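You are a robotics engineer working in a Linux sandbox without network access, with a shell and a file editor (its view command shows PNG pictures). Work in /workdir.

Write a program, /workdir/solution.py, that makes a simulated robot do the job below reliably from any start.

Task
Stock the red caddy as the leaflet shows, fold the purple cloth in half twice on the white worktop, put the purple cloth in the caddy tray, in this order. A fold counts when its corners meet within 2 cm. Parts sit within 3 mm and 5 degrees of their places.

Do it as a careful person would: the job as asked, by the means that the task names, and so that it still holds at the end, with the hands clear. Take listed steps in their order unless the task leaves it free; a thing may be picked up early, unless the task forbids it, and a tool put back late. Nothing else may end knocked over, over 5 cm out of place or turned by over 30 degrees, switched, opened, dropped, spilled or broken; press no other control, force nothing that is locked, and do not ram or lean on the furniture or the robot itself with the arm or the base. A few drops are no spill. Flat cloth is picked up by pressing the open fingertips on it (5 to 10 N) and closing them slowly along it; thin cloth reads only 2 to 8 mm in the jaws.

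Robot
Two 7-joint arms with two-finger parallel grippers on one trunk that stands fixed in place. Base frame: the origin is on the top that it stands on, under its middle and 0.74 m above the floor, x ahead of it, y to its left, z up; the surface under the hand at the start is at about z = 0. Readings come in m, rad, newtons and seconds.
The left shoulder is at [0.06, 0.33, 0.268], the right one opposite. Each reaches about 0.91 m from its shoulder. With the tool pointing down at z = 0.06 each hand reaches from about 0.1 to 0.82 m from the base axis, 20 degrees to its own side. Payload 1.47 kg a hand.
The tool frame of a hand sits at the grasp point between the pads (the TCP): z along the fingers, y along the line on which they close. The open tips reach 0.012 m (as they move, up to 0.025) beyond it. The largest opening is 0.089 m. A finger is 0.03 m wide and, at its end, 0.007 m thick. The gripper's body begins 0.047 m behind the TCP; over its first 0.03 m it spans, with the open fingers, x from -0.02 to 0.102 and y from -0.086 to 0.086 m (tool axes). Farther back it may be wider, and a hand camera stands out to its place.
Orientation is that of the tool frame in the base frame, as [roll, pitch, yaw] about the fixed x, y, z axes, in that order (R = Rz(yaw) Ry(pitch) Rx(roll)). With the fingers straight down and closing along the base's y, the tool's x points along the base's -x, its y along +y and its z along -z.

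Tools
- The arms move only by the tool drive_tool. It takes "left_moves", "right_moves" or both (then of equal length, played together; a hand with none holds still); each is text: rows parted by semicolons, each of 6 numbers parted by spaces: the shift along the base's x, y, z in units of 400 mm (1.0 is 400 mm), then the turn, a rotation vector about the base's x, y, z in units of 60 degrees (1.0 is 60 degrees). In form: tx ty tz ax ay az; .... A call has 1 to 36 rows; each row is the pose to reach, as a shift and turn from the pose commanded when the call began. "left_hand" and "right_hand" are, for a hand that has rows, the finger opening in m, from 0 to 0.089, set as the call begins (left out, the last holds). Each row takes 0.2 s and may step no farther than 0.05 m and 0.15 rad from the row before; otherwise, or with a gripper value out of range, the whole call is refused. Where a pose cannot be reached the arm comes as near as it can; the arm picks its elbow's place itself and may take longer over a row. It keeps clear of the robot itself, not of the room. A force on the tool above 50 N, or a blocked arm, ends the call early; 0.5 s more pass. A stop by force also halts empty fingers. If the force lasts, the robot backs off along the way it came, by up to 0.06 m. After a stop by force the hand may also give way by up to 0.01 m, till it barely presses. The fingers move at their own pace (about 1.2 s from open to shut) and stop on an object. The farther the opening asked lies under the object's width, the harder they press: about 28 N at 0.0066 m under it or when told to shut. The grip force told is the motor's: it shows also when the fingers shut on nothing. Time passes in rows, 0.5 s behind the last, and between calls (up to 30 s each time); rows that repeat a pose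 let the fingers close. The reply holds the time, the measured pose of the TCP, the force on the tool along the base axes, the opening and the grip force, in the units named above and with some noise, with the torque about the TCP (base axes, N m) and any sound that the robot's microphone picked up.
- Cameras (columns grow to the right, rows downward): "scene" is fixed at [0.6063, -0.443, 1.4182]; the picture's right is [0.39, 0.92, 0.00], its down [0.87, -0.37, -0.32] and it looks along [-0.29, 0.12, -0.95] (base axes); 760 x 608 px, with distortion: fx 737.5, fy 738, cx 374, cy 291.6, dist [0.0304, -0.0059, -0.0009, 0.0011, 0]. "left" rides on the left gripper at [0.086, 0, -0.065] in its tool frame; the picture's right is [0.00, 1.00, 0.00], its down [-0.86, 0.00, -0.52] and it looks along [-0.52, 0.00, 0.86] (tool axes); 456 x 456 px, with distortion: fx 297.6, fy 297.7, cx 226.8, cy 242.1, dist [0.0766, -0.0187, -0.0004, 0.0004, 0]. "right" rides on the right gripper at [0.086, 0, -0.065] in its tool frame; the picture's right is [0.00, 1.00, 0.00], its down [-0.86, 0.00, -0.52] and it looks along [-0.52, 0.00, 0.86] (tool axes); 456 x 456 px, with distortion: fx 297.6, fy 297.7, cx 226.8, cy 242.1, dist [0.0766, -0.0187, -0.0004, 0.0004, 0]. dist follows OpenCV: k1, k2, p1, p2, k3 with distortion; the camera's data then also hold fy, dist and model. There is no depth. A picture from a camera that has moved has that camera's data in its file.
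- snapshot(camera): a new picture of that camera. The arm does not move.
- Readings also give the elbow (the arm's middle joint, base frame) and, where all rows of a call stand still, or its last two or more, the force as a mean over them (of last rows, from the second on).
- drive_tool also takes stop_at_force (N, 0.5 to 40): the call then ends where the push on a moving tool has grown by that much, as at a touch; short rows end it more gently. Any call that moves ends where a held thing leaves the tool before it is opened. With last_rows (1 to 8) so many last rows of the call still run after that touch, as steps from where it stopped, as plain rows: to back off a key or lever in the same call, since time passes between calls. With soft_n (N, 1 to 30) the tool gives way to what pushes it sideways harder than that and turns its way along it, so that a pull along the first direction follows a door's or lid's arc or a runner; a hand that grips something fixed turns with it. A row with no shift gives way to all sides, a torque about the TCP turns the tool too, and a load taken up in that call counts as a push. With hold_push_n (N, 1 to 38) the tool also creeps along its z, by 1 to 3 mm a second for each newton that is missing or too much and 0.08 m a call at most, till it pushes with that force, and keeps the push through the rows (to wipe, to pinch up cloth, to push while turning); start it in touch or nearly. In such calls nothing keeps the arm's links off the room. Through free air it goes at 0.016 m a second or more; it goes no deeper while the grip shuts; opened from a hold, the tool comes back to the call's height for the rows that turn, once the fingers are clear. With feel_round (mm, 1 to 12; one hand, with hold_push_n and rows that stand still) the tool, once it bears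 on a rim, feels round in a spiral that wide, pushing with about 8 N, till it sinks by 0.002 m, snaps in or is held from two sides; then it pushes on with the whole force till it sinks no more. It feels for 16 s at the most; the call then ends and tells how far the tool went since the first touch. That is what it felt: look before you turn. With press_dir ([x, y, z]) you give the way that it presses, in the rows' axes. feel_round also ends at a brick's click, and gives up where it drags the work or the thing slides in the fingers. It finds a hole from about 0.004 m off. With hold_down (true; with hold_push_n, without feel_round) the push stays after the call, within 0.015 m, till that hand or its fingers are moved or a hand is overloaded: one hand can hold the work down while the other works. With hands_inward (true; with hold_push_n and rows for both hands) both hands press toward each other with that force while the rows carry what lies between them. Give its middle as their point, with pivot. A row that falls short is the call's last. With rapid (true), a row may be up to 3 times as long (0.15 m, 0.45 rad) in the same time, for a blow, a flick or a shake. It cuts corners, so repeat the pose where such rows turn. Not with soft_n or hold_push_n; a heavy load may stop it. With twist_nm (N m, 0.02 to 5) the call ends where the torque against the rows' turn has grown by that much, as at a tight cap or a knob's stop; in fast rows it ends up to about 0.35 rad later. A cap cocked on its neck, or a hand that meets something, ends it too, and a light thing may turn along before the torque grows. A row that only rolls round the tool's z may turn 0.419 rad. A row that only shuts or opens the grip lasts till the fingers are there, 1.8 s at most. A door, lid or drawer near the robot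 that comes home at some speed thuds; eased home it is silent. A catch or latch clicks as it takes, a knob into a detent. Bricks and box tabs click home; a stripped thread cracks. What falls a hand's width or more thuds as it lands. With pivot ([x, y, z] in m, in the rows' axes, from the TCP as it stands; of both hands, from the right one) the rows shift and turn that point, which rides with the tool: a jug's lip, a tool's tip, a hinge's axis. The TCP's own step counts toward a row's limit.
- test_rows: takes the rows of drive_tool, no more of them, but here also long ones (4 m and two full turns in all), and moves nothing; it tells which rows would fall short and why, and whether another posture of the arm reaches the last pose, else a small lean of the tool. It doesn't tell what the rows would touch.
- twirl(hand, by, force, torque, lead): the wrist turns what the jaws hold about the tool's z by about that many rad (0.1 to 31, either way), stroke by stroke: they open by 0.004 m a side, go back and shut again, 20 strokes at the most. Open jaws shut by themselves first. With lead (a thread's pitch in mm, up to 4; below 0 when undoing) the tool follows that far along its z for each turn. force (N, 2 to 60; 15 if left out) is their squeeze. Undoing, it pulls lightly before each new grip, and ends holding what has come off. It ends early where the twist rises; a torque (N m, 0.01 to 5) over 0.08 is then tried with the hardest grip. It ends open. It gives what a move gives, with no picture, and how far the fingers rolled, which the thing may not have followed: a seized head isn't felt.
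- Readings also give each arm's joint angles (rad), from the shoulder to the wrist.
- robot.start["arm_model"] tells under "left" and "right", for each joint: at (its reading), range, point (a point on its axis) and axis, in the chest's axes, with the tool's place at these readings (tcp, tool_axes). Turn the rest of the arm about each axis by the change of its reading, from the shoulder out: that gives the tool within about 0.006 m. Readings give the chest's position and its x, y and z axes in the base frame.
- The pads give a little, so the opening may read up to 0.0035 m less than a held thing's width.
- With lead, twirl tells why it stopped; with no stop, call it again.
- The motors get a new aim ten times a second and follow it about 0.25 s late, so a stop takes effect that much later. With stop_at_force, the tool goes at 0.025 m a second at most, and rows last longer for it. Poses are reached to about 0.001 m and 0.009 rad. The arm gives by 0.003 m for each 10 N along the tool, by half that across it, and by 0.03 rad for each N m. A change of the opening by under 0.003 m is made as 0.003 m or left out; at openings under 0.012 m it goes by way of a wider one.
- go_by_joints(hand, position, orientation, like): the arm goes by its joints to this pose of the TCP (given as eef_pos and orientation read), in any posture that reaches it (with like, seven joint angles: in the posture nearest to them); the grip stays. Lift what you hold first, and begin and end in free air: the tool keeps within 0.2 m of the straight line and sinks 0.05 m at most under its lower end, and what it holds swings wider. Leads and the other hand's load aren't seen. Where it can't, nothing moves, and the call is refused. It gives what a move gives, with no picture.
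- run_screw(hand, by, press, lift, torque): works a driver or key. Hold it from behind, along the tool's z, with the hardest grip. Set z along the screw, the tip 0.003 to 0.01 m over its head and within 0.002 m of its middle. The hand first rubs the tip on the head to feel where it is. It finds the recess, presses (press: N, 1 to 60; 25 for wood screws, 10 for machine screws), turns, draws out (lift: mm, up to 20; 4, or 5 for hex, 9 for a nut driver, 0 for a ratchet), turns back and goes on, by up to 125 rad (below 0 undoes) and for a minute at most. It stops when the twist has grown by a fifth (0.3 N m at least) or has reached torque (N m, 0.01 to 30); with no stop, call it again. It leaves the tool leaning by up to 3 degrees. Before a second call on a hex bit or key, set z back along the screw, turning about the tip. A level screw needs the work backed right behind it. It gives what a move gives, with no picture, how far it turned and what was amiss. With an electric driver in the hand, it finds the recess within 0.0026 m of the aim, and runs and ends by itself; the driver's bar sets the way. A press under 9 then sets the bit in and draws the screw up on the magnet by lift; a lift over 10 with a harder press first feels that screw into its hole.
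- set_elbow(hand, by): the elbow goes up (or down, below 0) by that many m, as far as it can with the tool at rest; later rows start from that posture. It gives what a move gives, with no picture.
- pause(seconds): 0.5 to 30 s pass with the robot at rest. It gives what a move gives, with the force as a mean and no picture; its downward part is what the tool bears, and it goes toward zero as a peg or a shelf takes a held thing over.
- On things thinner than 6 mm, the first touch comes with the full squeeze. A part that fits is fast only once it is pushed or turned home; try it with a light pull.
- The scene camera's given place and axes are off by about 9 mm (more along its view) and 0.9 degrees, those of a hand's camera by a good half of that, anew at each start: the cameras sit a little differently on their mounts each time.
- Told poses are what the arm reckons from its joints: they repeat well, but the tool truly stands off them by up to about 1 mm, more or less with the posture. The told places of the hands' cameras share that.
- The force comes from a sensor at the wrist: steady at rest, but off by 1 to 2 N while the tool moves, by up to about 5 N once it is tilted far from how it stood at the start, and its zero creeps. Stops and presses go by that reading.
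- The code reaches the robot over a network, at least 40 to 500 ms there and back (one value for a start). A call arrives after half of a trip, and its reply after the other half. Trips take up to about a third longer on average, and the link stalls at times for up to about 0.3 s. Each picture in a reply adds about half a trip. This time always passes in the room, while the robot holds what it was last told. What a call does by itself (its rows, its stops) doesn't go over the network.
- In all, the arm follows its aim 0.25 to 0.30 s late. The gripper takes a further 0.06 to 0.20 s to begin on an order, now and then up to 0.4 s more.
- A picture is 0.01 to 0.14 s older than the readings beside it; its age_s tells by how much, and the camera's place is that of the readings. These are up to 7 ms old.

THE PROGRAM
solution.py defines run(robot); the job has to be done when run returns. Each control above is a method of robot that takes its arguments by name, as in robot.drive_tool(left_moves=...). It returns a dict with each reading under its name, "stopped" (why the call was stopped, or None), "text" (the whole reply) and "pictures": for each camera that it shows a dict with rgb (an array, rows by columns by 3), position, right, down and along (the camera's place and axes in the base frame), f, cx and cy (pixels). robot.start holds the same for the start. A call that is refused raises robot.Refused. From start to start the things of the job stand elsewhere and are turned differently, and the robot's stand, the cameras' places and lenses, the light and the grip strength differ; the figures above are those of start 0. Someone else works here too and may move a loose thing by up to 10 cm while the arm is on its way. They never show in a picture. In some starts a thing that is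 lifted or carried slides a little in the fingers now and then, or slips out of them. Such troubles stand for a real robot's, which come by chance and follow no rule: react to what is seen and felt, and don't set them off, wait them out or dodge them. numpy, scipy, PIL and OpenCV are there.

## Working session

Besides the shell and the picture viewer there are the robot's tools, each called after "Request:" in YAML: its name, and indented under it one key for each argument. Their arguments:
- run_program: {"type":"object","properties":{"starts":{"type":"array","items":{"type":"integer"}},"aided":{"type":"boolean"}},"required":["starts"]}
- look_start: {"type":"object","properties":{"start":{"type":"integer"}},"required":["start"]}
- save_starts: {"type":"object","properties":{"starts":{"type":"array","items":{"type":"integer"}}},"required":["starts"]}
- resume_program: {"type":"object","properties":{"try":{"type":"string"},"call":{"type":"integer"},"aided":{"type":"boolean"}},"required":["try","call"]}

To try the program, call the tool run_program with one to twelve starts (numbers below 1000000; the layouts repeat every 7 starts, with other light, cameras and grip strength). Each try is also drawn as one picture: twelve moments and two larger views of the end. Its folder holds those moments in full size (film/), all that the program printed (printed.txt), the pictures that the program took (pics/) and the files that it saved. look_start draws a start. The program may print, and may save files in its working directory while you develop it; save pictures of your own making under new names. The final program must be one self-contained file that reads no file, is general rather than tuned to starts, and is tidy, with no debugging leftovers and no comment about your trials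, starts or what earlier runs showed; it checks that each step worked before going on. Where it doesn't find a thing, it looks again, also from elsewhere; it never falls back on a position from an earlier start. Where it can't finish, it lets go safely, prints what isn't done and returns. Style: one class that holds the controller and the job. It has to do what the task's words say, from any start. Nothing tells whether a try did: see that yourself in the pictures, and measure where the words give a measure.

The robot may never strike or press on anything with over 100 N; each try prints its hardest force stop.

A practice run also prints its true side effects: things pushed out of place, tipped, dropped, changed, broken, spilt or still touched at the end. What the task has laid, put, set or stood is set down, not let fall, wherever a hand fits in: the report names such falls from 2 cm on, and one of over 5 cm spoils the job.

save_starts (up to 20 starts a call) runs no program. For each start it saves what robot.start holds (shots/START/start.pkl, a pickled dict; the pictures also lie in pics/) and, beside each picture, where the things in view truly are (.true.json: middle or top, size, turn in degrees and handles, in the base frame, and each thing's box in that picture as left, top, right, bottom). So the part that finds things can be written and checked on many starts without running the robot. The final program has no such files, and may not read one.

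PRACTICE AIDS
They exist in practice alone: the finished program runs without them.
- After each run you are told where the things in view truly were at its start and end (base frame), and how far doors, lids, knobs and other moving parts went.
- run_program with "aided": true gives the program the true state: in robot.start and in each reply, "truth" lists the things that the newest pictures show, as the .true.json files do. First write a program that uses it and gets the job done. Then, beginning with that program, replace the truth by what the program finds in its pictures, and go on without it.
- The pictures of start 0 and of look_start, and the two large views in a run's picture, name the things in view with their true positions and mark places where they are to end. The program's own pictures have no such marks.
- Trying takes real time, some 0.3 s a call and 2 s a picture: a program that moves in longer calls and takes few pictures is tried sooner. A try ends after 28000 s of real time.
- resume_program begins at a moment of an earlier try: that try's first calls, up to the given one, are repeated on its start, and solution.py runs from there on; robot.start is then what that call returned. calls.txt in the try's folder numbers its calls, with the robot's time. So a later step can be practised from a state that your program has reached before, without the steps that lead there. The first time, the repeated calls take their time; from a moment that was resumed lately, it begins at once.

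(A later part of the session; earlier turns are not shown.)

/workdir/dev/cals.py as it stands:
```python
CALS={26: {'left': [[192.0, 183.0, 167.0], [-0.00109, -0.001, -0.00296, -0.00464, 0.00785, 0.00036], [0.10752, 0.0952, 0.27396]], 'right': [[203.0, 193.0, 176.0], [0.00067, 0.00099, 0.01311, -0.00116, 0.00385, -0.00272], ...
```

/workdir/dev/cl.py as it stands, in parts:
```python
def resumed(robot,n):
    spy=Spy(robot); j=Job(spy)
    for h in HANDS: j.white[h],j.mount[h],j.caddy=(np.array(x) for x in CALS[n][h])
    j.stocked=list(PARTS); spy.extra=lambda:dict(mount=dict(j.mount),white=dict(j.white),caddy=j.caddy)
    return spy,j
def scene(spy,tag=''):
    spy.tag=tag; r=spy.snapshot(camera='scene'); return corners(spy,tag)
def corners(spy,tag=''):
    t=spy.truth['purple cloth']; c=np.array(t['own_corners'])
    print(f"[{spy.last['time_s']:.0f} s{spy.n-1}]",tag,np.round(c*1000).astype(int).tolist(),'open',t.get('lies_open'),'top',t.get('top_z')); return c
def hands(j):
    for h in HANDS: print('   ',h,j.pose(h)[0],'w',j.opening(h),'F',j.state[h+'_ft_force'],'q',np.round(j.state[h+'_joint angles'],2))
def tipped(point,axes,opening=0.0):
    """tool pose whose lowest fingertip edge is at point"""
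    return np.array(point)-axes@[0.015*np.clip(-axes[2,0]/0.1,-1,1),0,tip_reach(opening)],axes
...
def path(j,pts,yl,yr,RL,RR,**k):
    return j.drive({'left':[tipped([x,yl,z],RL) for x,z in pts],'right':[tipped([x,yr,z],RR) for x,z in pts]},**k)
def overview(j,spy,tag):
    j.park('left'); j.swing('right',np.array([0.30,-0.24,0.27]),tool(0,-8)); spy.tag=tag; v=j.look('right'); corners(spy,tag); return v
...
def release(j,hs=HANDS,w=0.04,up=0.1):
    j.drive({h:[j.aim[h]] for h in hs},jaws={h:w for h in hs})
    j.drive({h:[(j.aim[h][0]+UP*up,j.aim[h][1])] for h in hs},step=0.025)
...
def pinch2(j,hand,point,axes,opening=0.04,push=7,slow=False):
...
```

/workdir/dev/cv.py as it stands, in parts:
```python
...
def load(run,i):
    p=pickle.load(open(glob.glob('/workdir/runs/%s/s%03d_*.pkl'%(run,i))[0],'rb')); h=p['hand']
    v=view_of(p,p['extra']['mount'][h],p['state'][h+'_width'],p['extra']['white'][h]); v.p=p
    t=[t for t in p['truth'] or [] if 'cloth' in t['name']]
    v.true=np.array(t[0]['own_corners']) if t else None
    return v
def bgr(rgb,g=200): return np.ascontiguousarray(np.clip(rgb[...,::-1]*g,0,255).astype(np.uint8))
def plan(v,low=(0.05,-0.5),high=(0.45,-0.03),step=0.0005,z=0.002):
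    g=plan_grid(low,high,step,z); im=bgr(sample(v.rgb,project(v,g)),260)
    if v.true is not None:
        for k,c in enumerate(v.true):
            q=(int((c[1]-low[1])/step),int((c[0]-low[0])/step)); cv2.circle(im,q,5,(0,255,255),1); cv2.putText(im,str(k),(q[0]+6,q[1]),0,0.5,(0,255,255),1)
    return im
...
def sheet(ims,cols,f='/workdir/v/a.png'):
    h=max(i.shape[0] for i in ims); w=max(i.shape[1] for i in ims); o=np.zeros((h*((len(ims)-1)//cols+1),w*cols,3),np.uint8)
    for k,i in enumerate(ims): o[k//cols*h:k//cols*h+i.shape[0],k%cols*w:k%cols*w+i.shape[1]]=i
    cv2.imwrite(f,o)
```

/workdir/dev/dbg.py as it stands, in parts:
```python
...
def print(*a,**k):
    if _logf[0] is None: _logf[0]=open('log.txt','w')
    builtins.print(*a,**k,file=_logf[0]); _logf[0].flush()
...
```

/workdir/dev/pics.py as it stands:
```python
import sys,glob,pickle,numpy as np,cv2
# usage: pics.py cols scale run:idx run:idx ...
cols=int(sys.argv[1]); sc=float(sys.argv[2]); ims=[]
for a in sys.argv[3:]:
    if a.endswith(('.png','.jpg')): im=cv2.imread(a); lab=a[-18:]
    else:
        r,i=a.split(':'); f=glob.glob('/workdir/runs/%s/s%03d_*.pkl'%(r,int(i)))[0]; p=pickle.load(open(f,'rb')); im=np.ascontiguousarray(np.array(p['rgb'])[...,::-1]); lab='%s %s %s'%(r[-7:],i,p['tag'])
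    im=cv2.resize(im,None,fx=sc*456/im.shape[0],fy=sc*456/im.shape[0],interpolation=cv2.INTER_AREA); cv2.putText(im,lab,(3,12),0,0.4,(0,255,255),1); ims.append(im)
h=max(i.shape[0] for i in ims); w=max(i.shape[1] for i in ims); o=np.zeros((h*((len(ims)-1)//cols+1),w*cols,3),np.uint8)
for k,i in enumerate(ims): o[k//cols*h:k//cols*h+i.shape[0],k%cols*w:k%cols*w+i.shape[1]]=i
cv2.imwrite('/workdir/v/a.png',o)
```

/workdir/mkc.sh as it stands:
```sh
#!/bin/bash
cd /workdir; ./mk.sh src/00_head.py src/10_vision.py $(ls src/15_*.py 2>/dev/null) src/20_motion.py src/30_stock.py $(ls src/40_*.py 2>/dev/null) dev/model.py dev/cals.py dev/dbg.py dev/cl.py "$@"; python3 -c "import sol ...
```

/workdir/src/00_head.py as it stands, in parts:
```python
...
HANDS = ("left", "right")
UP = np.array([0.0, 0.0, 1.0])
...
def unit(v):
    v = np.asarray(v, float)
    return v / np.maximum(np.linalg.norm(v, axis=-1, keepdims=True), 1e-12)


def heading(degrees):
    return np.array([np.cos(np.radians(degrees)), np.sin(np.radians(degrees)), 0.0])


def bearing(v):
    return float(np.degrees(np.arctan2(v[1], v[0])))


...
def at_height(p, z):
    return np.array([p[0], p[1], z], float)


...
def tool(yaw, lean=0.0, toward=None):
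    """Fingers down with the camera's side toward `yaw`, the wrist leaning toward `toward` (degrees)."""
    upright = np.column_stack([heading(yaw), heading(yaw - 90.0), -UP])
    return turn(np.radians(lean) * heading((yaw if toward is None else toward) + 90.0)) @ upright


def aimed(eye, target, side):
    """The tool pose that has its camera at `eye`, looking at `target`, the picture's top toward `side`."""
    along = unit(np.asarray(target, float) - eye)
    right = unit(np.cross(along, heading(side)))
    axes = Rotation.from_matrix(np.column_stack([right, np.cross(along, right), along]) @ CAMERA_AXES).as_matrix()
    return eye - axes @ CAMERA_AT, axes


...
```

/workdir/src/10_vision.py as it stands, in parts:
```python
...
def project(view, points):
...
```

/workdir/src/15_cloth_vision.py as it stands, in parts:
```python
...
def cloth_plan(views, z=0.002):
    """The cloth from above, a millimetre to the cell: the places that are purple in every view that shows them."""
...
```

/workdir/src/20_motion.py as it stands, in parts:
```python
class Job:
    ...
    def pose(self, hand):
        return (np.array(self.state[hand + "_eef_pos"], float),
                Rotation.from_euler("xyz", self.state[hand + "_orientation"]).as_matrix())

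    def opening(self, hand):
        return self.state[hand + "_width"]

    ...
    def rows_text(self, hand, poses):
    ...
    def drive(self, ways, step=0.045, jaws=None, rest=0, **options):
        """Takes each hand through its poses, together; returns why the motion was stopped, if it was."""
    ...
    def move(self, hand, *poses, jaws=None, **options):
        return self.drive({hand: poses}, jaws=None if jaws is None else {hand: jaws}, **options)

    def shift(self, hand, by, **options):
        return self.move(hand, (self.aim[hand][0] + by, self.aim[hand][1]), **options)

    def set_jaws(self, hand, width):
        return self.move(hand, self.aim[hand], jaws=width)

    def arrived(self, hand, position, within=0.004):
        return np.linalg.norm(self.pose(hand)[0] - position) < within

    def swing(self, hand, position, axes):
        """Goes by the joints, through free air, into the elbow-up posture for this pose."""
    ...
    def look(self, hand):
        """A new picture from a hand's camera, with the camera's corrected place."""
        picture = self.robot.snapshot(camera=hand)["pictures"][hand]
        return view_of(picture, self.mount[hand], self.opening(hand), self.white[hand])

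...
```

```bash
cd /workdir; cut -c1-260 runs/026_start27/log.txt | head -24; tail -1 runs/026_start27/calls.txt;  python3 dev/pics.py 3 0.9 026_start27:{1,2,3} && echo ok
```

```text
[237 s0] back [[231, -380, 48], [179, -88, 50], [180, -97, 330], [183, -375, 347]] open 0.12 top 0.347
    left [ 0.1802 -0.0817  0.3548] w 0.0021 F [0.1, -1.6, -0.4] q [ 1.23 -0.16  0.05  1.85  0.01  1.46  2.86]
    right [ 0.1849 -0.3632  0.3543] w 0.0024 F [0.5, 1.3, -0.3] q [-0.45 -1.04  0.11  2.39  0.03  1.95  1.18]
[239 s1] touch [[211, -389, 1], [184, -93, 1], [185, -97, 280], [188, -375, 298]] open 0.12 top 0.298
[245 s2] down [[190, -399, 1], [182, -89, 1], [475, -97, 10], [475, -376, 27]] open 0.91 top 0.027
    left [ 0.4758 -0.0822  0.0347] w 0.0021 F [0.0, -1.6, -0.3] q [ 0.93  0.64 -0.17  1.74  0.14  0.78  2.27]
    right [ 0.4749 -0.3638  0.0346] w 0.0024 F [-0.1, 1.2, -0.5] q [-0.51  0.22  0.42  2.44 -0.19  0.51  1.63]
[255 s3] flat [[189, -398, 1], [193, -89, 1], [402, -88, -85], [419, -395, -89]] open 0.73 top 0.009
real 34.89108967781067
143 255.4 s snapshot
ok
```

View /workdir/v/a.png

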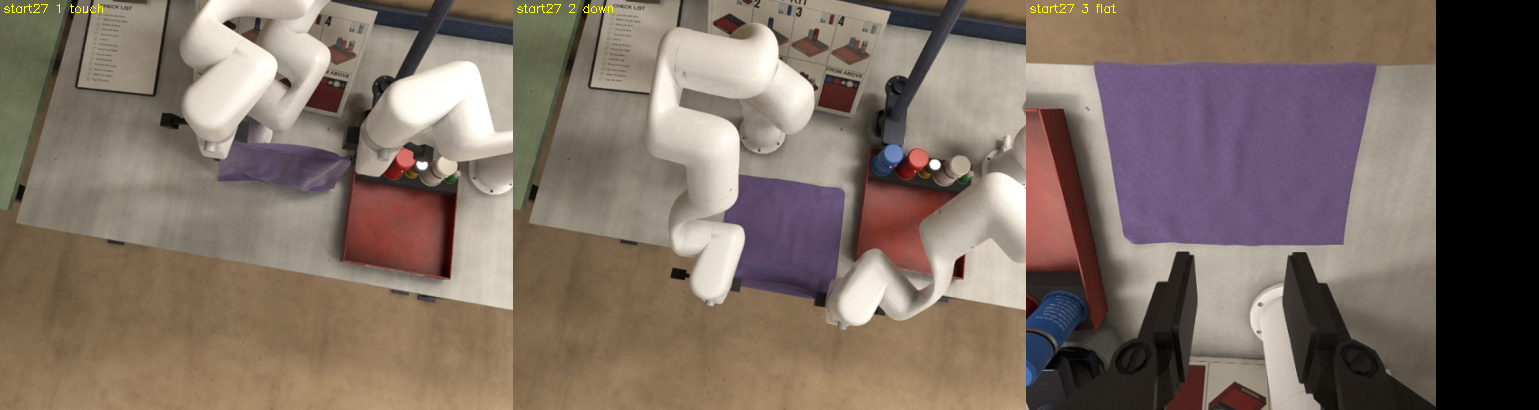

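```bash
cd /workdir; cat >> dev/cl.py <<'E'
def pinch_both(j,spots,opening=0.04,push=7):
    """spots: {hand:(point,axes)}"""
    j.drive({h:[tipped(p+UP*0.012,R,opening)] for h,(p,R) in spots.items()},jaws={h:opening for h in spots},rest=1)
    for h,(p,R) in spots.items():
        j.move(h,tipped(p-UP*0.012,R,opening),step=0.005,stop_at_force=4)
        j.move(h,j.aim[h],rest=2,hold_push_n=push)
        j.move(h,j.aim[h],jaws=0.0,rest=5,hold_push_n=push)
        print('pinch',h,j.opening(h),j.pose(h)[0]-p)
def gaps(c):
    d=cdist(c,c)*1000; return ' '.join('%d%d:%.0f'%(a,b,d[a,b]) for a in range(4) for b in range(a+1,4))
E
cat > dev/c6.py <<'E'
def run(robot):
    spy,j=resumed(robot,27)
    RL,RR=tool(90),tool(-90)
    yl,yr=-0.089-0.014,-0.398+0.014; x=0.189+0.155
    j.swing('right',*tipped([x,yr,0.15],RR)); j.swing('left',*tipped([x,yl,0.15],RL))
    pinch_both(j,{'left':(np.array([x-0.002,yl,0]),RL),'right':(np.array([x,yr,0]),RR)}); j.look('left'); j.look('right')
    path(j,[(x-0.03,0.18)],yl,yr,RL,RR,step=0.02,rest=5); c=scene(spy,'hang'); hands(j); j.look('left'); j.look('right')
    path(j,[(0.375,0.17),(0.375,0.135)],yl,yr,RL,RR,step=0.015,rest=3); c=scene(spy,'touch')
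    path(j,[(0.32,0.085),(0.26,0.025),(0.225,0.004)],yl,yr,RL,tool(-90,8,0),step=0.012,rest=2); c=scene(spy,'down'); hands(j)
    release(j)
    overview(j,spy,'folded'); print(gaps(corners(spy)))
    print('real',time.time()-spy.t0)
E
./mkc.sh dev/c6.py
```

```text
(no output)
```

Request:
resume_program:
  try: "026_start27"
  call: 143
  aided: true

```text
start 27: the program ran to its end; ended at 305 s after 24 calls; force stops 0; side effects: none; picture: runs/027_start27/film.png
truly, at the start (base frame, m): cleaner can middle [0.228, -0.463, 0.067], turned 131.0 degrees; dye can middle [0.075, -0.676, 0.067], turned 136.0 degrees; developer can middle [0.033, -0.518, 0.067], turned 167.0 degrees; pocket lamp middle [0.115, -0.518, 0.052], turned 96.0 degrees; marking crayon middle [0.355, -0.521, 0.043], turned 116.0 degrees; purple cloth middle [0.227, -0.266, 0.019], its own corners [[0.198, -0.319, 0.001], [0.143, -0.22, 0.001], [0.334, -0.242, 0.001], [0.223, -0.389, 0.002]], 28% lying open; white worktop top [0.044, -0.24, 0.0], turned 90.0 degrees; caddy tray top [0.254, 0.095, 0.004], turned 90.0 degrees; clipboard middle [-0.148, -0.73, 0.009], turned 94.0 degrees; red caddy middle [0.217, 0.095, 0.021], turned 90.0 degrees
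truly, at the end (base frame, m): cleaner can middle [0.107, -0.003, 0.071], turned 179.0 degrees; dye can middle [0.108, 0.058, 0.071], turned -62.0 degrees; developer can middle [0.108, 0.157, 0.071], turned -50.0 degrees; pocket lamp middle [0.108, 0.108, 0.056], turned -100.0 degrees; marking crayon middle [0.107, 0.204, 0.047], turned 67.0 degrees; purple cloth middle [0.298, -0.239, 0.002], its own corners [[0.374, -0.396, 0.001], [0.353, -0.095, 0.004], [0.369, -0.082, 0.004], [0.378, -0.394, 0.002]], 50% lying open; white worktop top [0.044, -0.24, 0.0], turned 90.0 degrees; caddy tray top [0.254, 0.095, 0.004], turned 90.0 degrees; red caddy middle [0.217, 0.095, 0.021], turned 90.0 degrees
```

```bash
cd /workdir; cut -c1-260 runs/027_start27/log.txt | head -24; tail -1 runs/027_start27/calls.txt;  python3 dev/pics.py 4 0.9 027_start27:{0,1,2,3,4,5,6,7} && echo ok
```

```text
pinch left 0.0039 [ 0.0018 -0.0013  0.0263]
pinch right 0.0024 [0.0013 0.0005 0.026 ]
[284 s2] hang [[315, -398, 33], [304, -91, 40], [301, -82, 39], [319, -394, 33]] open 0.1 top 0.192
    left [ 0.3142 -0.1029  0.205 ] w 0.0024 F [0.1, 0.1, -0.3] q [ 1.    0.12  0.04  1.96 -0.01  1.05  2.62]
    right [ 0.3127 -0.3839  0.2023] w 0.0024 F [0.5, -0.5, -0.2] q [-0.21 -0.75  0.    2.74 -0.    1.15  1.36]
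[288 s5] touch [[376, -398, 1], [363, -94, 1], [360, -88, 6], [378, -396, 1]] open 0.17 top 0.147
[293 s6] down [[367, -400, 1], [353, -95, 3], [369, -82, 4], [370, -398, 2]] open 0.49 top 0.016
    left [ 0.2254 -0.1031  0.0288] w 0.0024 F [0.4, 0.1, 0.5] q [ 1.13  0.33  0.08  2.27 -0.05  0.54  2.82]
    right [ 0.2286 -0.3837  0.0284] w 0.0024 F [2.1, -0.4, 5.5] q [-0.28 -0.5   0.01  3.16 -0.07  0.61  1.35]
[304 s7] folded [[374, -396, 1], [353, -95, 4], [369, -82, 4], [378, -394, 2]] open 0.5 top 0.012
[304 s7]  [[374, -396, 1], [353, -95, 4], [369, -82, 4], [378, -394, 2]] open 0.5 top 0.012
01:302 02:314 03:5 12:21 13:300 23:312
real 95.81375765800476
167 304.3 s snapshot
ok
```

View /workdir/v/a.png

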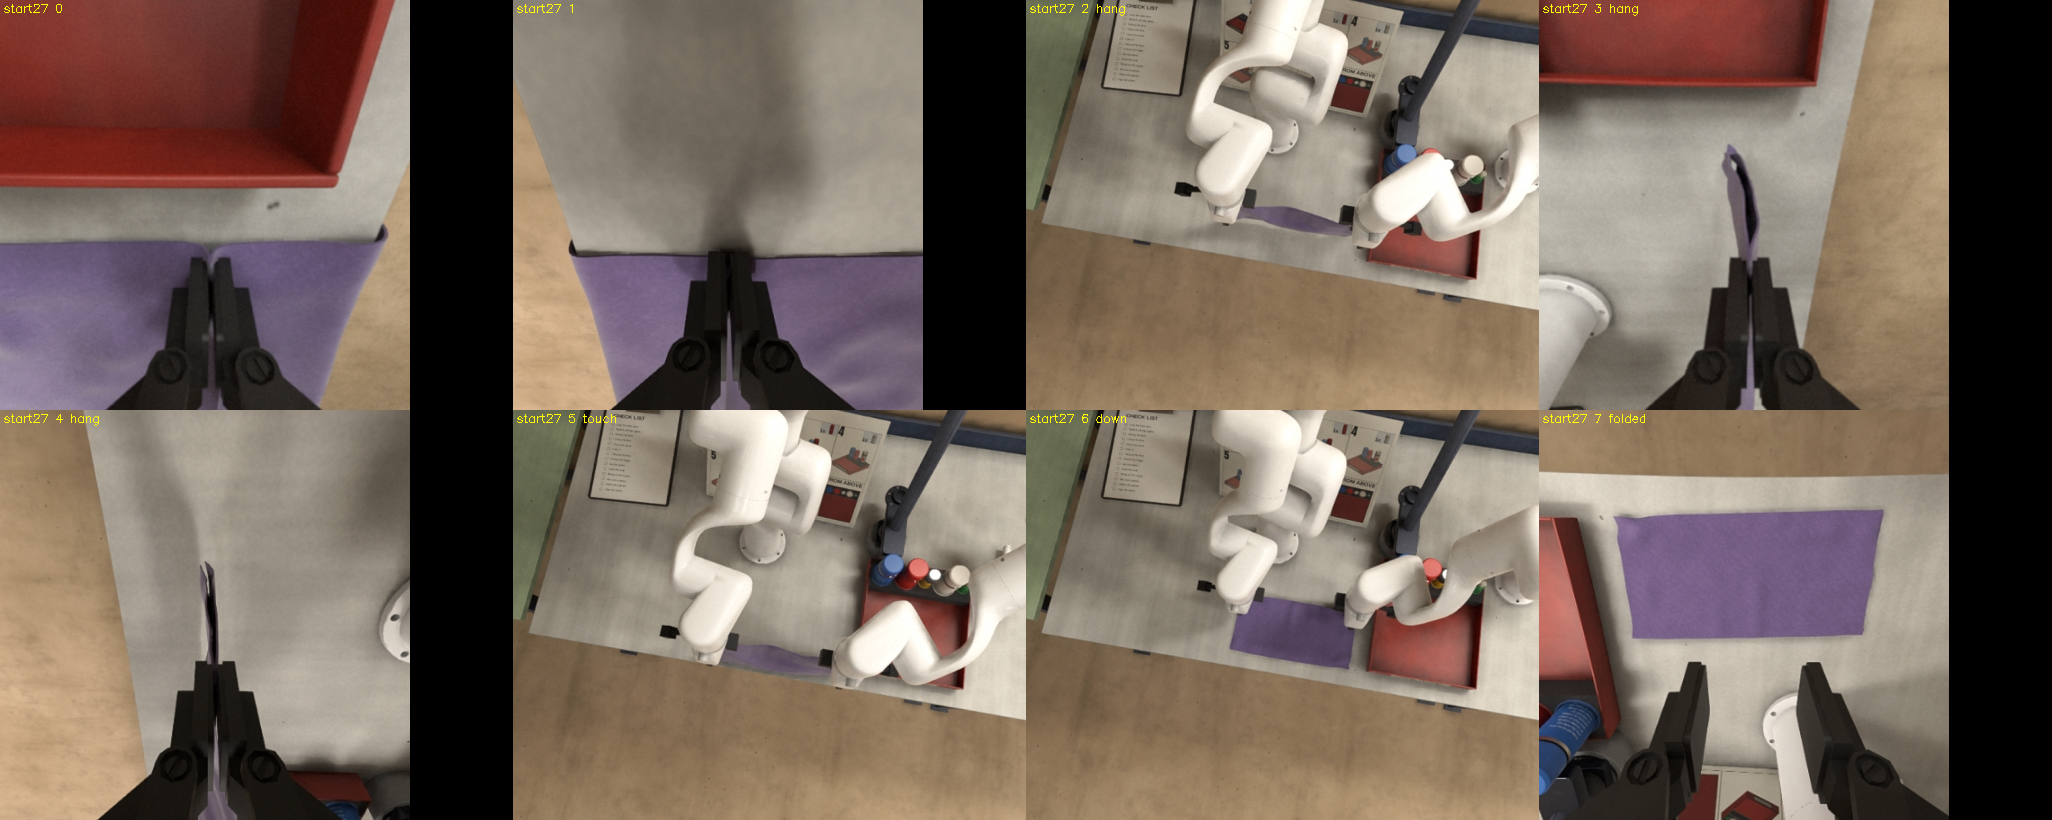

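```bash
cd /workdir; python3 - <<'E'
exec(open('/workdir/dev/cv.py').read())
ims=[]
for r,i in (('025_start27',3),('026_start27',3),('027_start27',3),('027_start27',7)):
    v=load(r,i); c=project(v,v.true); x,y=c[1].astype(int); R=36
    im=cv2.resize(bgr(np.pad(v.rgb,((R,R),(R,R),(0,0)))[y:y+2*R,x:x+2*R],260),None,fx=6,fy=6,interpolation=cv2.INTER_CUBIC)
    for k in range(4): cv2.circle(im,tuple(int(a) for a in (c[k]-(x-R,y-R)+0.5)*6),4,(0,255,255),1)
    ims.append(im)
sheet(ims,4)
E
```

```text
(no output)
```

View /workdir/v/a.png

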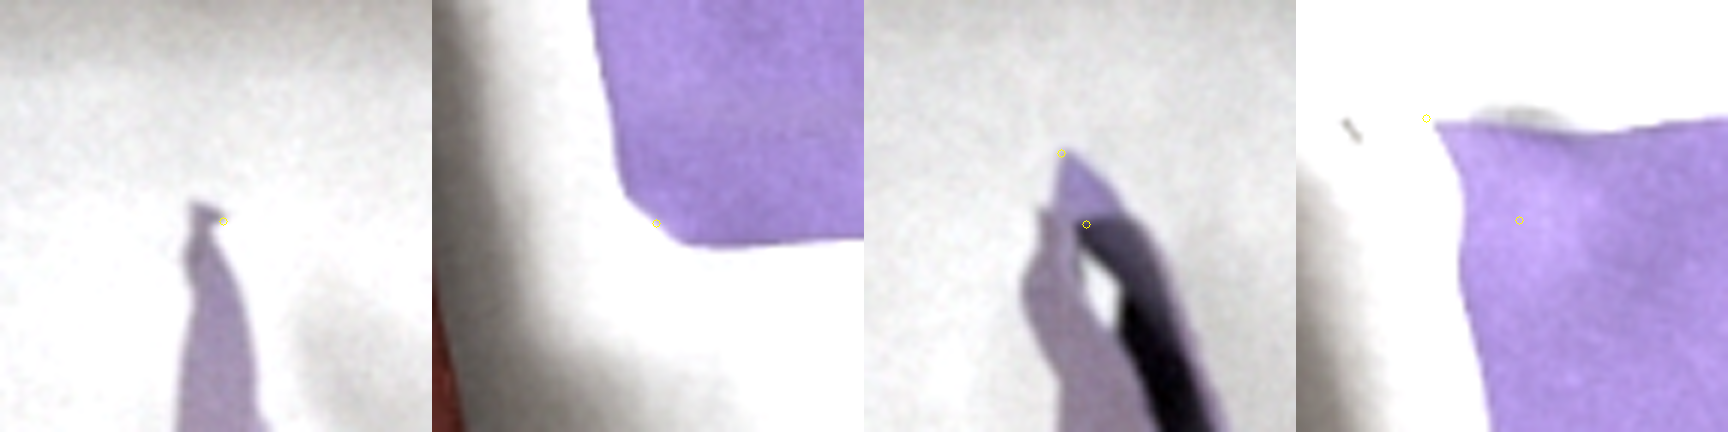

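```bash
cd /workdir; cat > dev/c7.py <<'E'
def run(robot):
    spy,j=resumed(robot,27)
    c=scene(spy,'start'); at=at_height(c[1],0)
    def close(tag):
        j.swing('right',*aimed(at+(0.06,0.06,0.13),at,45)); spy.tag=tag; j.look('right'); corners(spy,tag)
    close('before')
    j.robot.pause(seconds=8); close('waited')
    R=tool(45); out=heading(135)
    j.move('right',tipped(at-0.04*out+UP*0.04,R),jaws=0.0,rest=4)
    j.move('right',tipped(at-0.012*out+UP*0.012,R),rest=1)
    j.shift('right',-UP*0.03,step=0.004,stop_at_force=4); j.move('right',j.aim['right'],rest=10,hold_push_n=8); j.look('right'); corners(spy,'pressed')
    j.shift('right',UP*0.05); close('after press')
    R=tool(135)
    j.move('right',tipped(at-0.02*out+UP*0.05,R),rest=1)
    print(pinch2(j,'right',at-0.02*out,R)); j.shift('right',UP*0.02+0.01*out,step=0.01); j.look('right'); corners(spy,'held')
    j.shift('right',-UP*0.017,step=0.01); j.set_jaws('right',0.045); j.shift('right',UP*0.05); close('after pinch')
    print('real',time.time()-spy.t0)
E
./mkc.sh dev/c7.py
```

```text
(no output)
```

Request:
resume_program:
  try: "026_start27"
  call: 143
  aided: true

```text
start 27: the program ran to its end; ended at 300 s after 26 calls; force stops 0; side effects: none; picture: runs/028_start27/film.png
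truly, at the start (base frame, m): cleaner can middle [0.228, -0.463, 0.067], turned 131.0 degrees; dye can middle [0.075, -0.676, 0.067], turned 136.0 degrees; developer can middle [0.033, -0.518, 0.067], turned 167.0 degrees; pocket lamp middle [0.115, -0.518, 0.052], turned 96.0 degrees; marking crayon middle [0.355, -0.521, 0.043], turned 116.0 degrees; purple cloth middle [0.227, -0.266, 0.019], its own corners [[0.198, -0.319, 0.001], [0.143, -0.22, 0.001], [0.334, -0.242, 0.001], [0.223, -0.389, 0.002]], 28% lying open; white worktop top [0.044, -0.24, 0.0], turned 90.0 degrees; caddy tray top [0.254, 0.095, 0.004], turned 90.0 degrees; clipboard middle [-0.148, -0.73, 0.009], turned 94.0 degrees; red caddy middle [0.217, 0.095, 0.021], turned 90.0 degrees
truly, at the end (base frame, m): cleaner can middle [0.107, -0.002, 0.071], turned -180.0 degrees; dye can middle [0.108, 0.058, 0.071], turned -62.0 degrees; developer can middle [0.108, 0.157, 0.071], turned -50.0 degrees; pocket lamp middle [0.107, 0.108, 0.056], turned -100.0 degrees; marking crayon middle [0.107, 0.204, 0.047], turned 67.0 degrees; purple cloth middle [0.333, -0.219, -0.013], its own corners [[0.187, -0.375, 0.001], [0.191, -0.071, 0.001], [0.403, -0.067, -0.085], [0.418, -0.378, -0.09]], 72% lying open; white worktop top [0.044, -0.24, 0.0], turned 90.0 degrees; caddy tray top [0.254, 0.095, 0.004], turned 90.0 degrees; red caddy middle [0.217, 0.095, 0.021], turned 90.0 degrees; lap joint middle [0.232, 0.75, 0.008], turned 95.0 degrees; leaflet middle [-0.132, -0.293, 0.133], turned 86.0 degrees; leaflet middle [-0.212, 1.09, 0.133], turned 90.0 degrees
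```

```bash
cd /workdir; cut -c1-260 runs/028_start27/log.txt | head -24;  python3 dev/pics.py 3 1.0 028_start27:{1,2,3,4,5,6} && echo ok
```

```text
[255 s0] start [[189, -398, 1], [193, -89, 1], [402, -88, -85], [419, -395, -89]] open 0.73 top 0.009
[257 s1] before [[189, -398, 1], [193, -89, 1], [402, -88, -85], [419, -395, -89]] open 0.73 top 0.009
[267 s2] waited [[189, -398, 1], [193, -89, 1], [402, -88, -85], [419, -395, -89]] open 0.73 top 0.009
[275 s3] pressed [[189, -398, 1], [192, -85, 1], [403, -88, -86], [418, -395, -89]] open 0.73 top 0.007
[278 s4] after press [[189, -398, 1], [192, -86, 1], [403, -88, -86], [418, -395, -89]] open 0.73 top 0.007
0.0024
[293 s5] held [[186, -382, 1], [189, -84, 31], [406, -63, -61], [412, -373, -90]] open 0.72 top 0.031
[300 s6] after pinch [[187, -375, 1], [191, -71, 1], [403, -67, -85], [418, -378, -90]] open 0.72 top 0.01
real 56.473819971084595
ok
```

View /workdir/v/a.png

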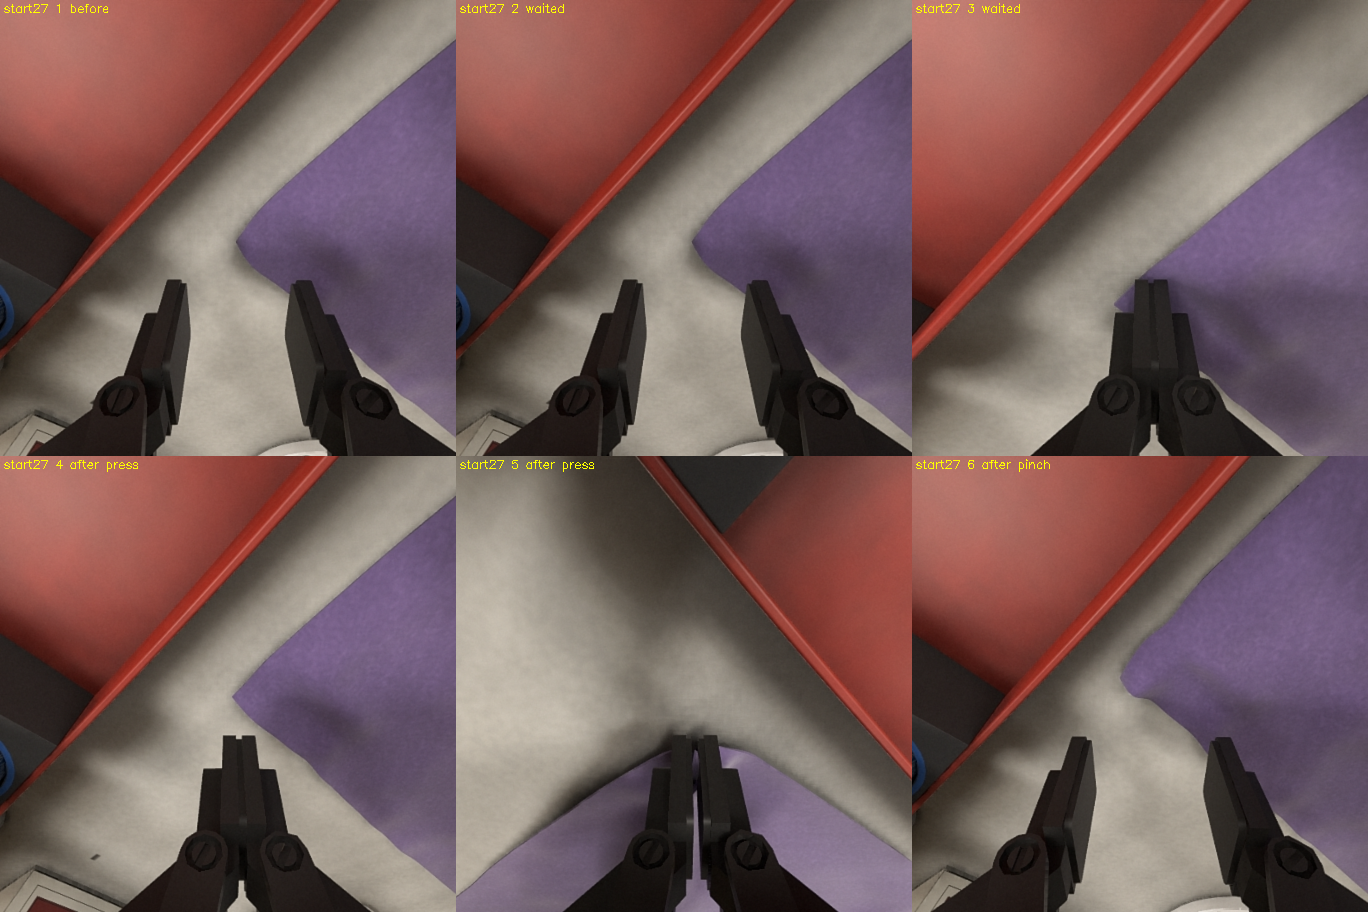

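```bash
cd /workdir; grep -n "" runs/027_start27/calls.txt | sed -n '152,160p'; cat > dev/c6.py <<'E'
def run(robot):
    spy,j=resumed(robot,27)
    RL,RR=tool(90),tool(-90)
    yl,yr=j.aim['left'][0][1],j.aim['right'][0][1]
    path(j,[(0.435,0.17),(0.435,0.10)],yl,yr,RL,RR,step=0.02,rest=2); c=scene(spy,'hang')
    path(j,[(0.39,0.06),(0.33,0.025),(0.24,0.008)],yl,yr,RL,RR,step=0.012,rest=2); c=scene(spy,'down'); hands(j)
    release(j)
    overview(j,spy,'folded'); print(gaps(corners(spy)))
    print(j.swing('right',*tipped([0.25,-0.24,0.03],tool(180))))
    print(j.swing('left',*tipped([0.47,-0.24,0.03],tool(0,20))))
    for lean in (0,10,20,30):
        for d in (0.10,0.115,0.13,0.145,0.16):
            r=j.robot.test_rows(left_moves=j.rows_text('left',[tipped([0.47,-0.24,0.03],tool(0,lean)),tipped([0.25+d,-0.24,0.03],tool(0,lean))]))
            print(lean,d,r['text'][:200].replace('\n',' '))
    print('real',time.time()-spy.t0)
E
./mkc.sh dev/c6.py
```

```text
152:152 279.1 s drive_tool
153:153 279.3 s snapshot
154:154 279.7 s snapshot
155:155 283.5 s drive_tool
156:156 283.8 s snapshot
157:157 284.1 s snapshot
158:158 284.5 s snapshot
159:159 287.6 s drive_tool
160:160 287.8 s snapshot
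```

Request:
resume_program:
  try: "027_start27"
  call: 156
  aided: true

```text
start 27: the program ran to its end; ended at 318 s after 31 calls; force stops 0; side effects: none; picture: runs/029_start27/film.png
truly, at the start (base frame, m): cleaner can middle [0.228, -0.463, 0.067], turned 131.0 degrees; dye can middle [0.075, -0.676, 0.067], turned 136.0 degrees; developer can middle [0.033, -0.518, 0.067], turned 167.0 degrees; pocket lamp middle [0.115, -0.518, 0.052], turned 96.0 degrees; marking crayon middle [0.355, -0.521, 0.043], turned 116.0 degrees; purple cloth middle [0.227, -0.266, 0.019], its own corners [[0.198, -0.319, 0.001], [0.143, -0.22, 0.001], [0.334, -0.242, 0.001], [0.223, -0.389, 0.002]], 28% lying open; white worktop top [0.044, -0.24, 0.0], turned 90.0 degrees; caddy tray top [0.254, 0.095, 0.004], turned 90.0 degrees; clipboard middle [-0.148, -0.73, 0.009], turned 94.0 degrees; red caddy middle [0.217, 0.095, 0.021], turned 90.0 degrees
truly, at the end (base frame, m): cleaner can middle [0.107, -0.003, 0.071], turned 179.0 degrees; dye can middle [0.108, 0.058, 0.071], turned -62.0 degrees; developer can middle [0.108, 0.157, 0.071], turned -50.0 degrees; pocket lamp middle [0.108, 0.108, 0.056], turned -100.0 degrees; marking crayon middle [0.107, 0.204, 0.047], turned 67.0 degrees; purple cloth middle [0.309, -0.239, 0.002], its own corners [[0.383, -0.399, 0.002], [0.376, -0.088, 0.009], [0.38, -0.081, 0.013], [0.384, -0.397, 0.003]], 52% lying open; caddy tray top [0.254, 0.095, 0.004], turned 90.0 degrees; red caddy middle [0.217, 0.095, 0.021], turned 90.0 degrees; lap joint middle [0.232, 0.75, 0.008], turned 95.0 degrees; leaflet middle [-0.132, -0.293, 0.133], turned 86.0 degrees; leaflet middle [-0.212, 1.09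, 0.133], turned 90.0 degrees
```

```bash
cd /workdir; cut -c1-260 runs/029_start27/log.txt | head -34; cat runs/029_start27/calls.txt | sed -n '157,170p' | tr '\n' '|'
```

```text
[290 s0] hang [[440, -398, -44], [426, -92, -40], [424, -83, -40], [444, -395, -44]] open 0.1 top 0.113
[297 s1] down [[383, -399, 2], [376, -88, 9], [380, -81, 13], [384, -397, 3]] open 0.49 top 0.021
    left [ 0.2399 -0.103   0.0336] w 0.0024 F [0.4, -0.1, 0.1] q [ 1.12  0.33  0.06  2.25 -0.04  0.56  2.78]
    right [ 0.2396 -0.3844  0.0336] w 0.0027 F [0.6, -0.5, 0.1] q [ 0.36 -0.92 -1.13  3.15 -1.14  0.91  1.94]
[309 s2] folded [[383, -399, 2], [376, -88, 9], [380, -81, 13], [384, -397, 3]] open 0.52 top 0.013
[309 s2]  [[383, -399, 2], [376, -88, 9], [380, -81, 13], [384, -397, 3]] open 0.52 top 0.013
01:311 02:318 03:2 12:9 13:309 23:316
True
  REFUSED go_by_joints it found no way there; nothing moved
False
0 0.1 every row is in reach
0 0.115 every row is in reach
0 0.13 every row is in reach
0 0.145 every row is in reach
0 0.16 every row is in reach
10 0.1 every row is in reach
10 0.115 every row is in reach
10 0.13 every row is in reach
10 0.145 every row is in reach
10 0.16 every row is in reach
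20 0.1 left hand would fall short: row 1, 2 (row 1: the arm is stretched; short by 0.031 m and 0.035 rad; another posture of the arm reaches the last pose)
20 0.115 left hand would fall short: row 1, 2 (row 1: the arm is stretched; short by 0.031 m and 0.035 rad; another posture of the arm reaches the last pose)
20 0.13 left hand would fall short: row 1 (row 1: the arm is stretched; short by 0.031 m and 0.035 rad; another posture of the arm reaches the last pose)
20 0.145 left hand would fall short: row 1, 2 (row 1: the arm is stretched; short by 0.031 m and 0.035 rad; another posture of the arm reaches the last pose)
20 0.16 left hand would fall short: row 1, 2 (row 1: the arm is stretched; short by 0.031 m and 0.035 rad; another posture of the arm reaches the last pose)
30 0.1 left hand would fall short: row 1, 2 (row 1: the arm is stretched; short by 0.062 m and 0.087 rad; another posture of the arm reaches the last pose)
30 0.115 left hand would fall short: row 1, 2 (row 1: the arm is stretched; short by 0.062 m and 0.087 rad; another posture of the arm reaches the last pose)
30 0.13 left hand would fall short: row 1, 2 (row 1: the arm is stretched; short by 0.062 m and 0.087 rad; another posture of the arm reaches the last pose)
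30 0.145 left hand would fall short: row 1, 2 (row 1: the arm is stretched; short by 0.062 m and 0.087 rad; no clear posture reaches the last pose from here; it does with the tool turned by [-0.157, -0.192, 0.
30 0.16 left hand would fall short: row 1, 2 (row 1: the arm is stretched; short by 0.062 m and 0.087 rad; no clear posture reaches the last pose from here; it does with the tool turned by [-0.157, -0.192, 0.
real 75.5875825881958
157 290.3 s drive_tool|158 290.5 s snapshot|159 297.3 s drive_tool|160 297.5 s snapshot|161 299.2 s drive_tool|162 300.7 s drive_tool|163 306.0 s go_by_joints|164 308.6 s go_by_joints|165 308.8 s snapshot|166 313.3 s go_by_joints|167 313.8 s test_rows|168 314.0 s test_rows|169 314.2 s test_rows|170 314.5 s test_rows|
```

```bash
cd /workdir; cat >> src/15_cloth_vision.py <<'E'


def quadrangle(plan):
    """The corners of the four straight sides that fit the cloth's outline, and how far the outline strays from them."""
    outline = plan.outline[:, :2]
    corners = cv2.boxPoints(cv2.minAreaRect(np.float32(outline * 1000))) / 1000.0
    for _ in range(3):
        ways = unit(np.roll(corners, -1, 0) - corners)
        normals = ways[:, ::-1] * (1, -1)
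        off = np.abs(outline @ normals.T - (corners * normals).sum(1))
        lines = [cv2.fitLine(np.float32(outline[off.argmin(1) == k] * 1000), cv2.DIST_L1, 0, 0.01, 0.01).ravel()
                 for k in range(4)]
        rows = np.array([(way_y, -way_x, (way_y * x - way_x * y) / 1000) for way_x, way_y, x, y in lines])
        corners = np.array([np.linalg.lstsq(rows[[k - 1, k], :2], rows[[k - 1, k], 2], rcond=None)[0] for k in range(4)])
    return np.column_stack([corners, np.zeros(4)]), float(off.min(1).max())
E
python3 - <<'E'
exec(open('/workdir/dev/cv.py').read())
for r,i in (('026_start27',3),('027_start27',7),('029_start27',2),('020_start27',6)):
    v=load(r,i); pl=cloth_plan([v]); q,s=quadrangle(pl); print(np.round(q[:,:2]*1000).tolist(),s,np.round(v.true[:,:2]*1000).tolist())
E
cat > dev/c8.py <<'E'
def run(robot):
    spy,j=resumed(robot,27)
    q,_=quadrangle(cloth_plan([j.look('right')])); q=q[np.argsort(q[:,0])]
    near,far=q[:2].mean(0),q[2:].mean(0); way=unit(far-near); a=bearing(way); print(near,far)
    RL,RR=tool(a),tool(a+180)
    pr,pl=near+0.012*way,far-0.012*way
    print(j.swing('right',*tipped(pr+UP*0.05,RR)))
    print(j.swing('left',*tipped(pl+0.05*way+(0,0.04,0.09),RL)))
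    j.drive({h:[j.aim[h]] for h in HANDS},jaws={h:0.04 for h in HANDS})
    j.move('left',tipped(pl+0.04*way+UP*0.05,RL),tipped(pl+UP*0.05,RL),step=0.01,stop_at_force=3); print(j.state['text'][:400]); hands(j); scene(spy,'near')
    if not j.arrived('left',tipped(pl+UP*0.05,RL)[0]): return
    pinch_both(j,{'left':(pl,RL),'right':(pr,RR)}); j.look('left'); j.look('right'); corners(spy,'pinched')
    j.drive({'left':[tipped(pl+UP*0.17,RL)],'right':[tipped(pr+UP*0.17,RR)]},step=0.015,rest=3); print(gaps(scene(spy,'hang'))); j.look('left'); j.look('right'); hands(j)
    print('real',time.time()-spy.t0)
E
./mkc.sh dev/c8.py
```

```text
[[190.0, -83.0], [188.0, -394.0], [413.0, -394.0], [413.0, -85.0]] 0.00540771109694288 [[189.0, -398.0], [193.0, -89.0], [402.0, -88.0], [419.0, -395.0]]
[[209.0, -81.0], [219.0, -400.0], [378.0, -394.0], [369.0, -83.0]] 0.0033610773735946453 [[374.0, -396.0], [353.0, -95.0], [369.0, -82.0], [378.0, -394.0]]
[[225.0, -82.0], [228.0, -396.0], [386.0, -397.0], [383.0, -82.0]] 0.00424044172221677 [[383.0, -399.0], [376.0, -88.0], [380.0, -81.0], [384.0, -397.0]]
[[162.0, -174.0], [142.0, -346.0], [423.0, -380.0], [415.0, -117.0]] 0.026239851309537793 [[133.0, -334.0], [130.0, -187.0], [405.0, -141.0], [418.0, -371.0]]
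```

Request:
resume_program:
  try: "029_start27"
  call: 165
  aided: true

```text
start 27: the program ran to its end; ended at 344 s after 19 calls; force stops 0; side effects: wiping cloth is still touched; picture: runs/030_start27/film.png
truly, at the start (base frame, m): cleaner can middle [0.228, -0.463, 0.067], turned 131.0 degrees; dye can middle [0.075, -0.676, 0.067], turned 136.0 degrees; developer can middle [0.033, -0.518, 0.067], turned 167.0 degrees; pocket lamp middle [0.115, -0.518, 0.052], turned 96.0 degrees; marking crayon middle [0.355, -0.521, 0.043], turned 116.0 degrees; purple cloth middle [0.227, -0.266, 0.019], its own corners [[0.198, -0.319, 0.001], [0.143, -0.22, 0.001], [0.334, -0.242, 0.001], [0.223, -0.389, 0.002]], 28% lying open; white worktop top [0.044, -0.24, 0.0], turned 90.0 degrees; caddy tray top [0.254, 0.095, 0.004], turned 90.0 degrees; clipboard middle [-0.148, -0.73, 0.009], turned 94.0 degrees; red caddy middle [0.217, 0.095, 0.021], turned 90.0 degrees
truly, at the end (base frame, m): cleaner can middle [0.107, -0.003, 0.071], turned 179.0 degrees; dye can middle [0.108, 0.058, 0.071], turned -62.0 degrees; purple cloth middle [0.31, -0.239, 0.098], its own corners [[0.383, -0.253, 0.02], [0.379, -0.237, 0.027], [0.382, -0.235, 0.025], [0.386, -0.254, 0.024]], 5% lying open; leaflet middle [-0.132, -0.293, 0.133], turned 86.0 degrees; red caddy middle [0.217, 0.095, 0.021], turned 90.0 degrees
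```

```bash
cd /workdir; cut -c1-300 runs/030_start27/log.txt | head -34; tail -1 runs/030_start27/calls.txt; ls runs/030_start27 | grep pkl | tr '\n' ' '
```

```text
[ 0.226  -0.2389  0.    ] [ 0.3846 -0.2397  0.    ]
True
True
time_s: 323.8
left_eef_pos: [0.3722, -0.2398, 0.0747]
left_orientation: [3.141, 0.0, -0.007]
left_ft_force: [-0.1, 0.2, -0.3]
left_ft_torque: [-0.02, 0.0, 0.0]
left_width: 0.0405
left_gripper_force: 0.0
left_joint angles: [1.052, 0.778, 0.024, 1.36, -0.021, 1.004, 1.073]
left_elbow: [0.1791, 0.1181, 0.44]
right_eef_pos: [0.238, -0.2383, 0.0749]
right_orientation: [3.142, 0.0, 3.135]
right_ft_force
    left [ 0.3722 -0.2398  0.0747] w 0.0405 F [-0.1, 0.2, -0.3] q [ 1.05  0.78  0.02  1.36 -0.02  1.    1.07]
    right [ 0.238  -0.2383  0.0749] w 0.0396 F [0.7, -0.5, 0.0] q [ 0.5  -0.79 -0.03  3.16 -0.03  0.78 -2.64]
[324 s1] near [[383, -399, 2], [376, -88, 9], [380, -81, 13], [384, -397, 3]] open 0.52 top 0.013
pinch left 0.0048 [ 0.0009 -0.0015  0.0274]
pinch right 0.0036 [0.0012 0.0006 0.0264]
[338 s3] pinched [[385, -386, 2], [383, -105, 9], [386, -98, 13], [386, -384, 4]] open 0.46 top 0.019
[342 s4] hang [[385, -253, 22], [380, -236, 30], [382, -234, 27], [387, -254, 25]] open 0.05 top 0.183
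01:19 02:20 03:4 12:4 13:20 23:21
    left [ 0.3718 -0.2393  0.1946] w 0.0048 F [-0.3, 0.8, -0.8] q [ 1.05  0.68  0.03  1.17 -0.02  1.3   1.07]
    right [ 0.2365 -0.2396  0.1925] w 0.0033 F [0.7, -0.7, -0.5] q [ 0.95 -1.13 -0.4   2.88 -0.37  1.37 -2.29]
real 109.9252724647522
184 343.4 s snapshot
s000_right.pkl s001_scene.pkl s002_left.pkl s003_right.pkl s004_scene.pkl s005_left.pkl s006_right.pkl 
```

```bash
cd /workdir; cat >> dev/cl.py <<'E'
def pairpath(j,pts,off,RL,RR,**k):
    off=np.array(off)
    return j.drive({'left':[tipped(np.array(p)+off,RL) for p in pts],'right':[tipped(np.array(p)-off,RR) for p in pts]},**k)
E
cat > dev/c9.py <<'E'
def run(robot):
    spy,j=resumed(robot,27)
    RL,RR=tool(0),tool(180); off=(j.aim['left'][0]-j.aim['right'][0])/2*(1,0,0); x=0.316
    pairpath(j,[(x,-0.062,0.17),(x,-0.062,0.155)],off,RL,RR,step=0.02,rest=5); print(gaps(scene(spy,'hang')))
    pairpath(j,[(x,-0.10,0.125)],off,RL,RR,step=0.008); print(gaps(scene(spy,'touch')))
    pairpath(j,[(x,-0.16,0.075),(x,-0.225,0.025),(x,-0.265,0.008)],off,RL,RR,step=0.01,rest=2); print(gaps(scene(spy,'down'))); hands(j); j.look('left')
    release(j)
    j.move('left',(j.aim['left'][0]+(0.02,0.1,0.08),RL))
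    overview(j,spy,'folded'); print(gaps(corners(spy)))
    print('real',time.time()-spy.t0)
E
./mkc.sh dev/c9.py
```

```text
(no output)
```

Request:
resume_program:
  try: "030_start27"
  call: 184
  aided: true

```text
start 27: the program ran to its end; ended at 371 s after 13 calls; force stops 0; side effects: none; picture: runs/031_start27/film.png
truly, at the start (base frame, m): cleaner can middle [0.228, -0.463, 0.067], turned 131.0 degrees; dye can middle [0.075, -0.676, 0.067], turned 136.0 degrees; developer can middle [0.033, -0.518, 0.067], turned 167.0 degrees; pocket lamp middle [0.115, -0.518, 0.052], turned 96.0 degrees; marking crayon middle [0.355, -0.521, 0.043], turned 116.0 degrees; purple cloth middle [0.227, -0.266, 0.019], its own corners [[0.198, -0.319, 0.001], [0.143, -0.22, 0.001], [0.334, -0.242, 0.001], [0.223, -0.389, 0.002]], 28% lying open; white worktop top [0.044, -0.24, 0.0], turned 90.0 degrees; caddy tray top [0.254, 0.095, 0.004], turned 90.0 degrees; clipboard middle [-0.148, -0.73, 0.009], turned 94.0 degrees; red caddy middle [0.217, 0.095, 0.021], turned 90.0 degrees
truly, at the end (base frame, m): cleaner can middle [0.107, -0.003, 0.071], turned 179.0 degrees; dye can middle [0.108, 0.058, 0.071], turned -62.0 degrees; developer can middle [0.108, 0.157, 0.071], turned -50.0 degrees; pocket lamp middle [0.108, 0.108, 0.056], turned -100.0 degrees; marking crayon middle [0.107, 0.204, 0.047], turned 67.0 degrees; purple cloth middle [0.323, -0.194, 0.004], its own corners [[0.397, -0.117, 0.001], [0.385, -0.128, 0.011], [0.394, -0.116, 0.015], [0.399, -0.126, 0.001]], 26% lying open; white worktop top [0.044, -0.24, 0.0], turned 90.0 degrees; caddy tray top [0.254, 0.095, 0.004], turned 90.0 degrees; red caddy middle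 [0.217, 0.095, 0.021], turned 90.0 degrees
```

```bash
cd /workdir; cut -c1-300 runs/031_start27/log.txt | head -34; tail -1 runs/031_start27/calls.txt; python3 dev/pics.py 3 0.9 030_start27:{2,5,6} 031_start27:{2,3,4} && echo ok
```

```text
[348 s0] hang [[397, -71, 6], [389, -56, 14], [393, -53, 12], [398, -72, 10]] open 0.06 top 0.168
01:19 02:19 03:4 12:5 13:19 23:20
[350 s1] touch [[396, -72, 1], [384, -72, 11], [393, -59, 1], [397, -84, 1]] open 0.11 top 0.138
01:16 02:13 03:12 12:19 13:20 23:25
[356 s2] down [[402, -124, 1], [391, -136, 12], [400, -124, 18], [404, -133, 1]] open 0.25 top 0.023
01:20 02:17 03:9 12:16 13:17 23:20
    left [ 0.3854 -0.2653  0.0354] w 0.0045 F [0.5, 0.2, 3.6] q [ 1.04  0.96  0.04  1.16 -0.04  1.02  1.09]
    right [ 0.2484 -0.2645  0.033 ] w 0.0036 F [0.5, -0.3, 1.0] q [ 0.73 -0.59 -0.68  3.16 -0.7   0.58 -2.39]
[371 s4] folded [[397, -117, 1], [385, -128, 11], [394, -116, 15], [399, -126, 1]] open 0.26 top 0.019
[371 s4]  [[397, -117, 1], [385, -128, 11], [394, -116, 15], [399, -126, 1]] open 0.26 top 0.019
01:19 02:14 03:9 12:16 13:17 23:18
real 127.94812297821045
197 371.1 s snapshot
ok
```

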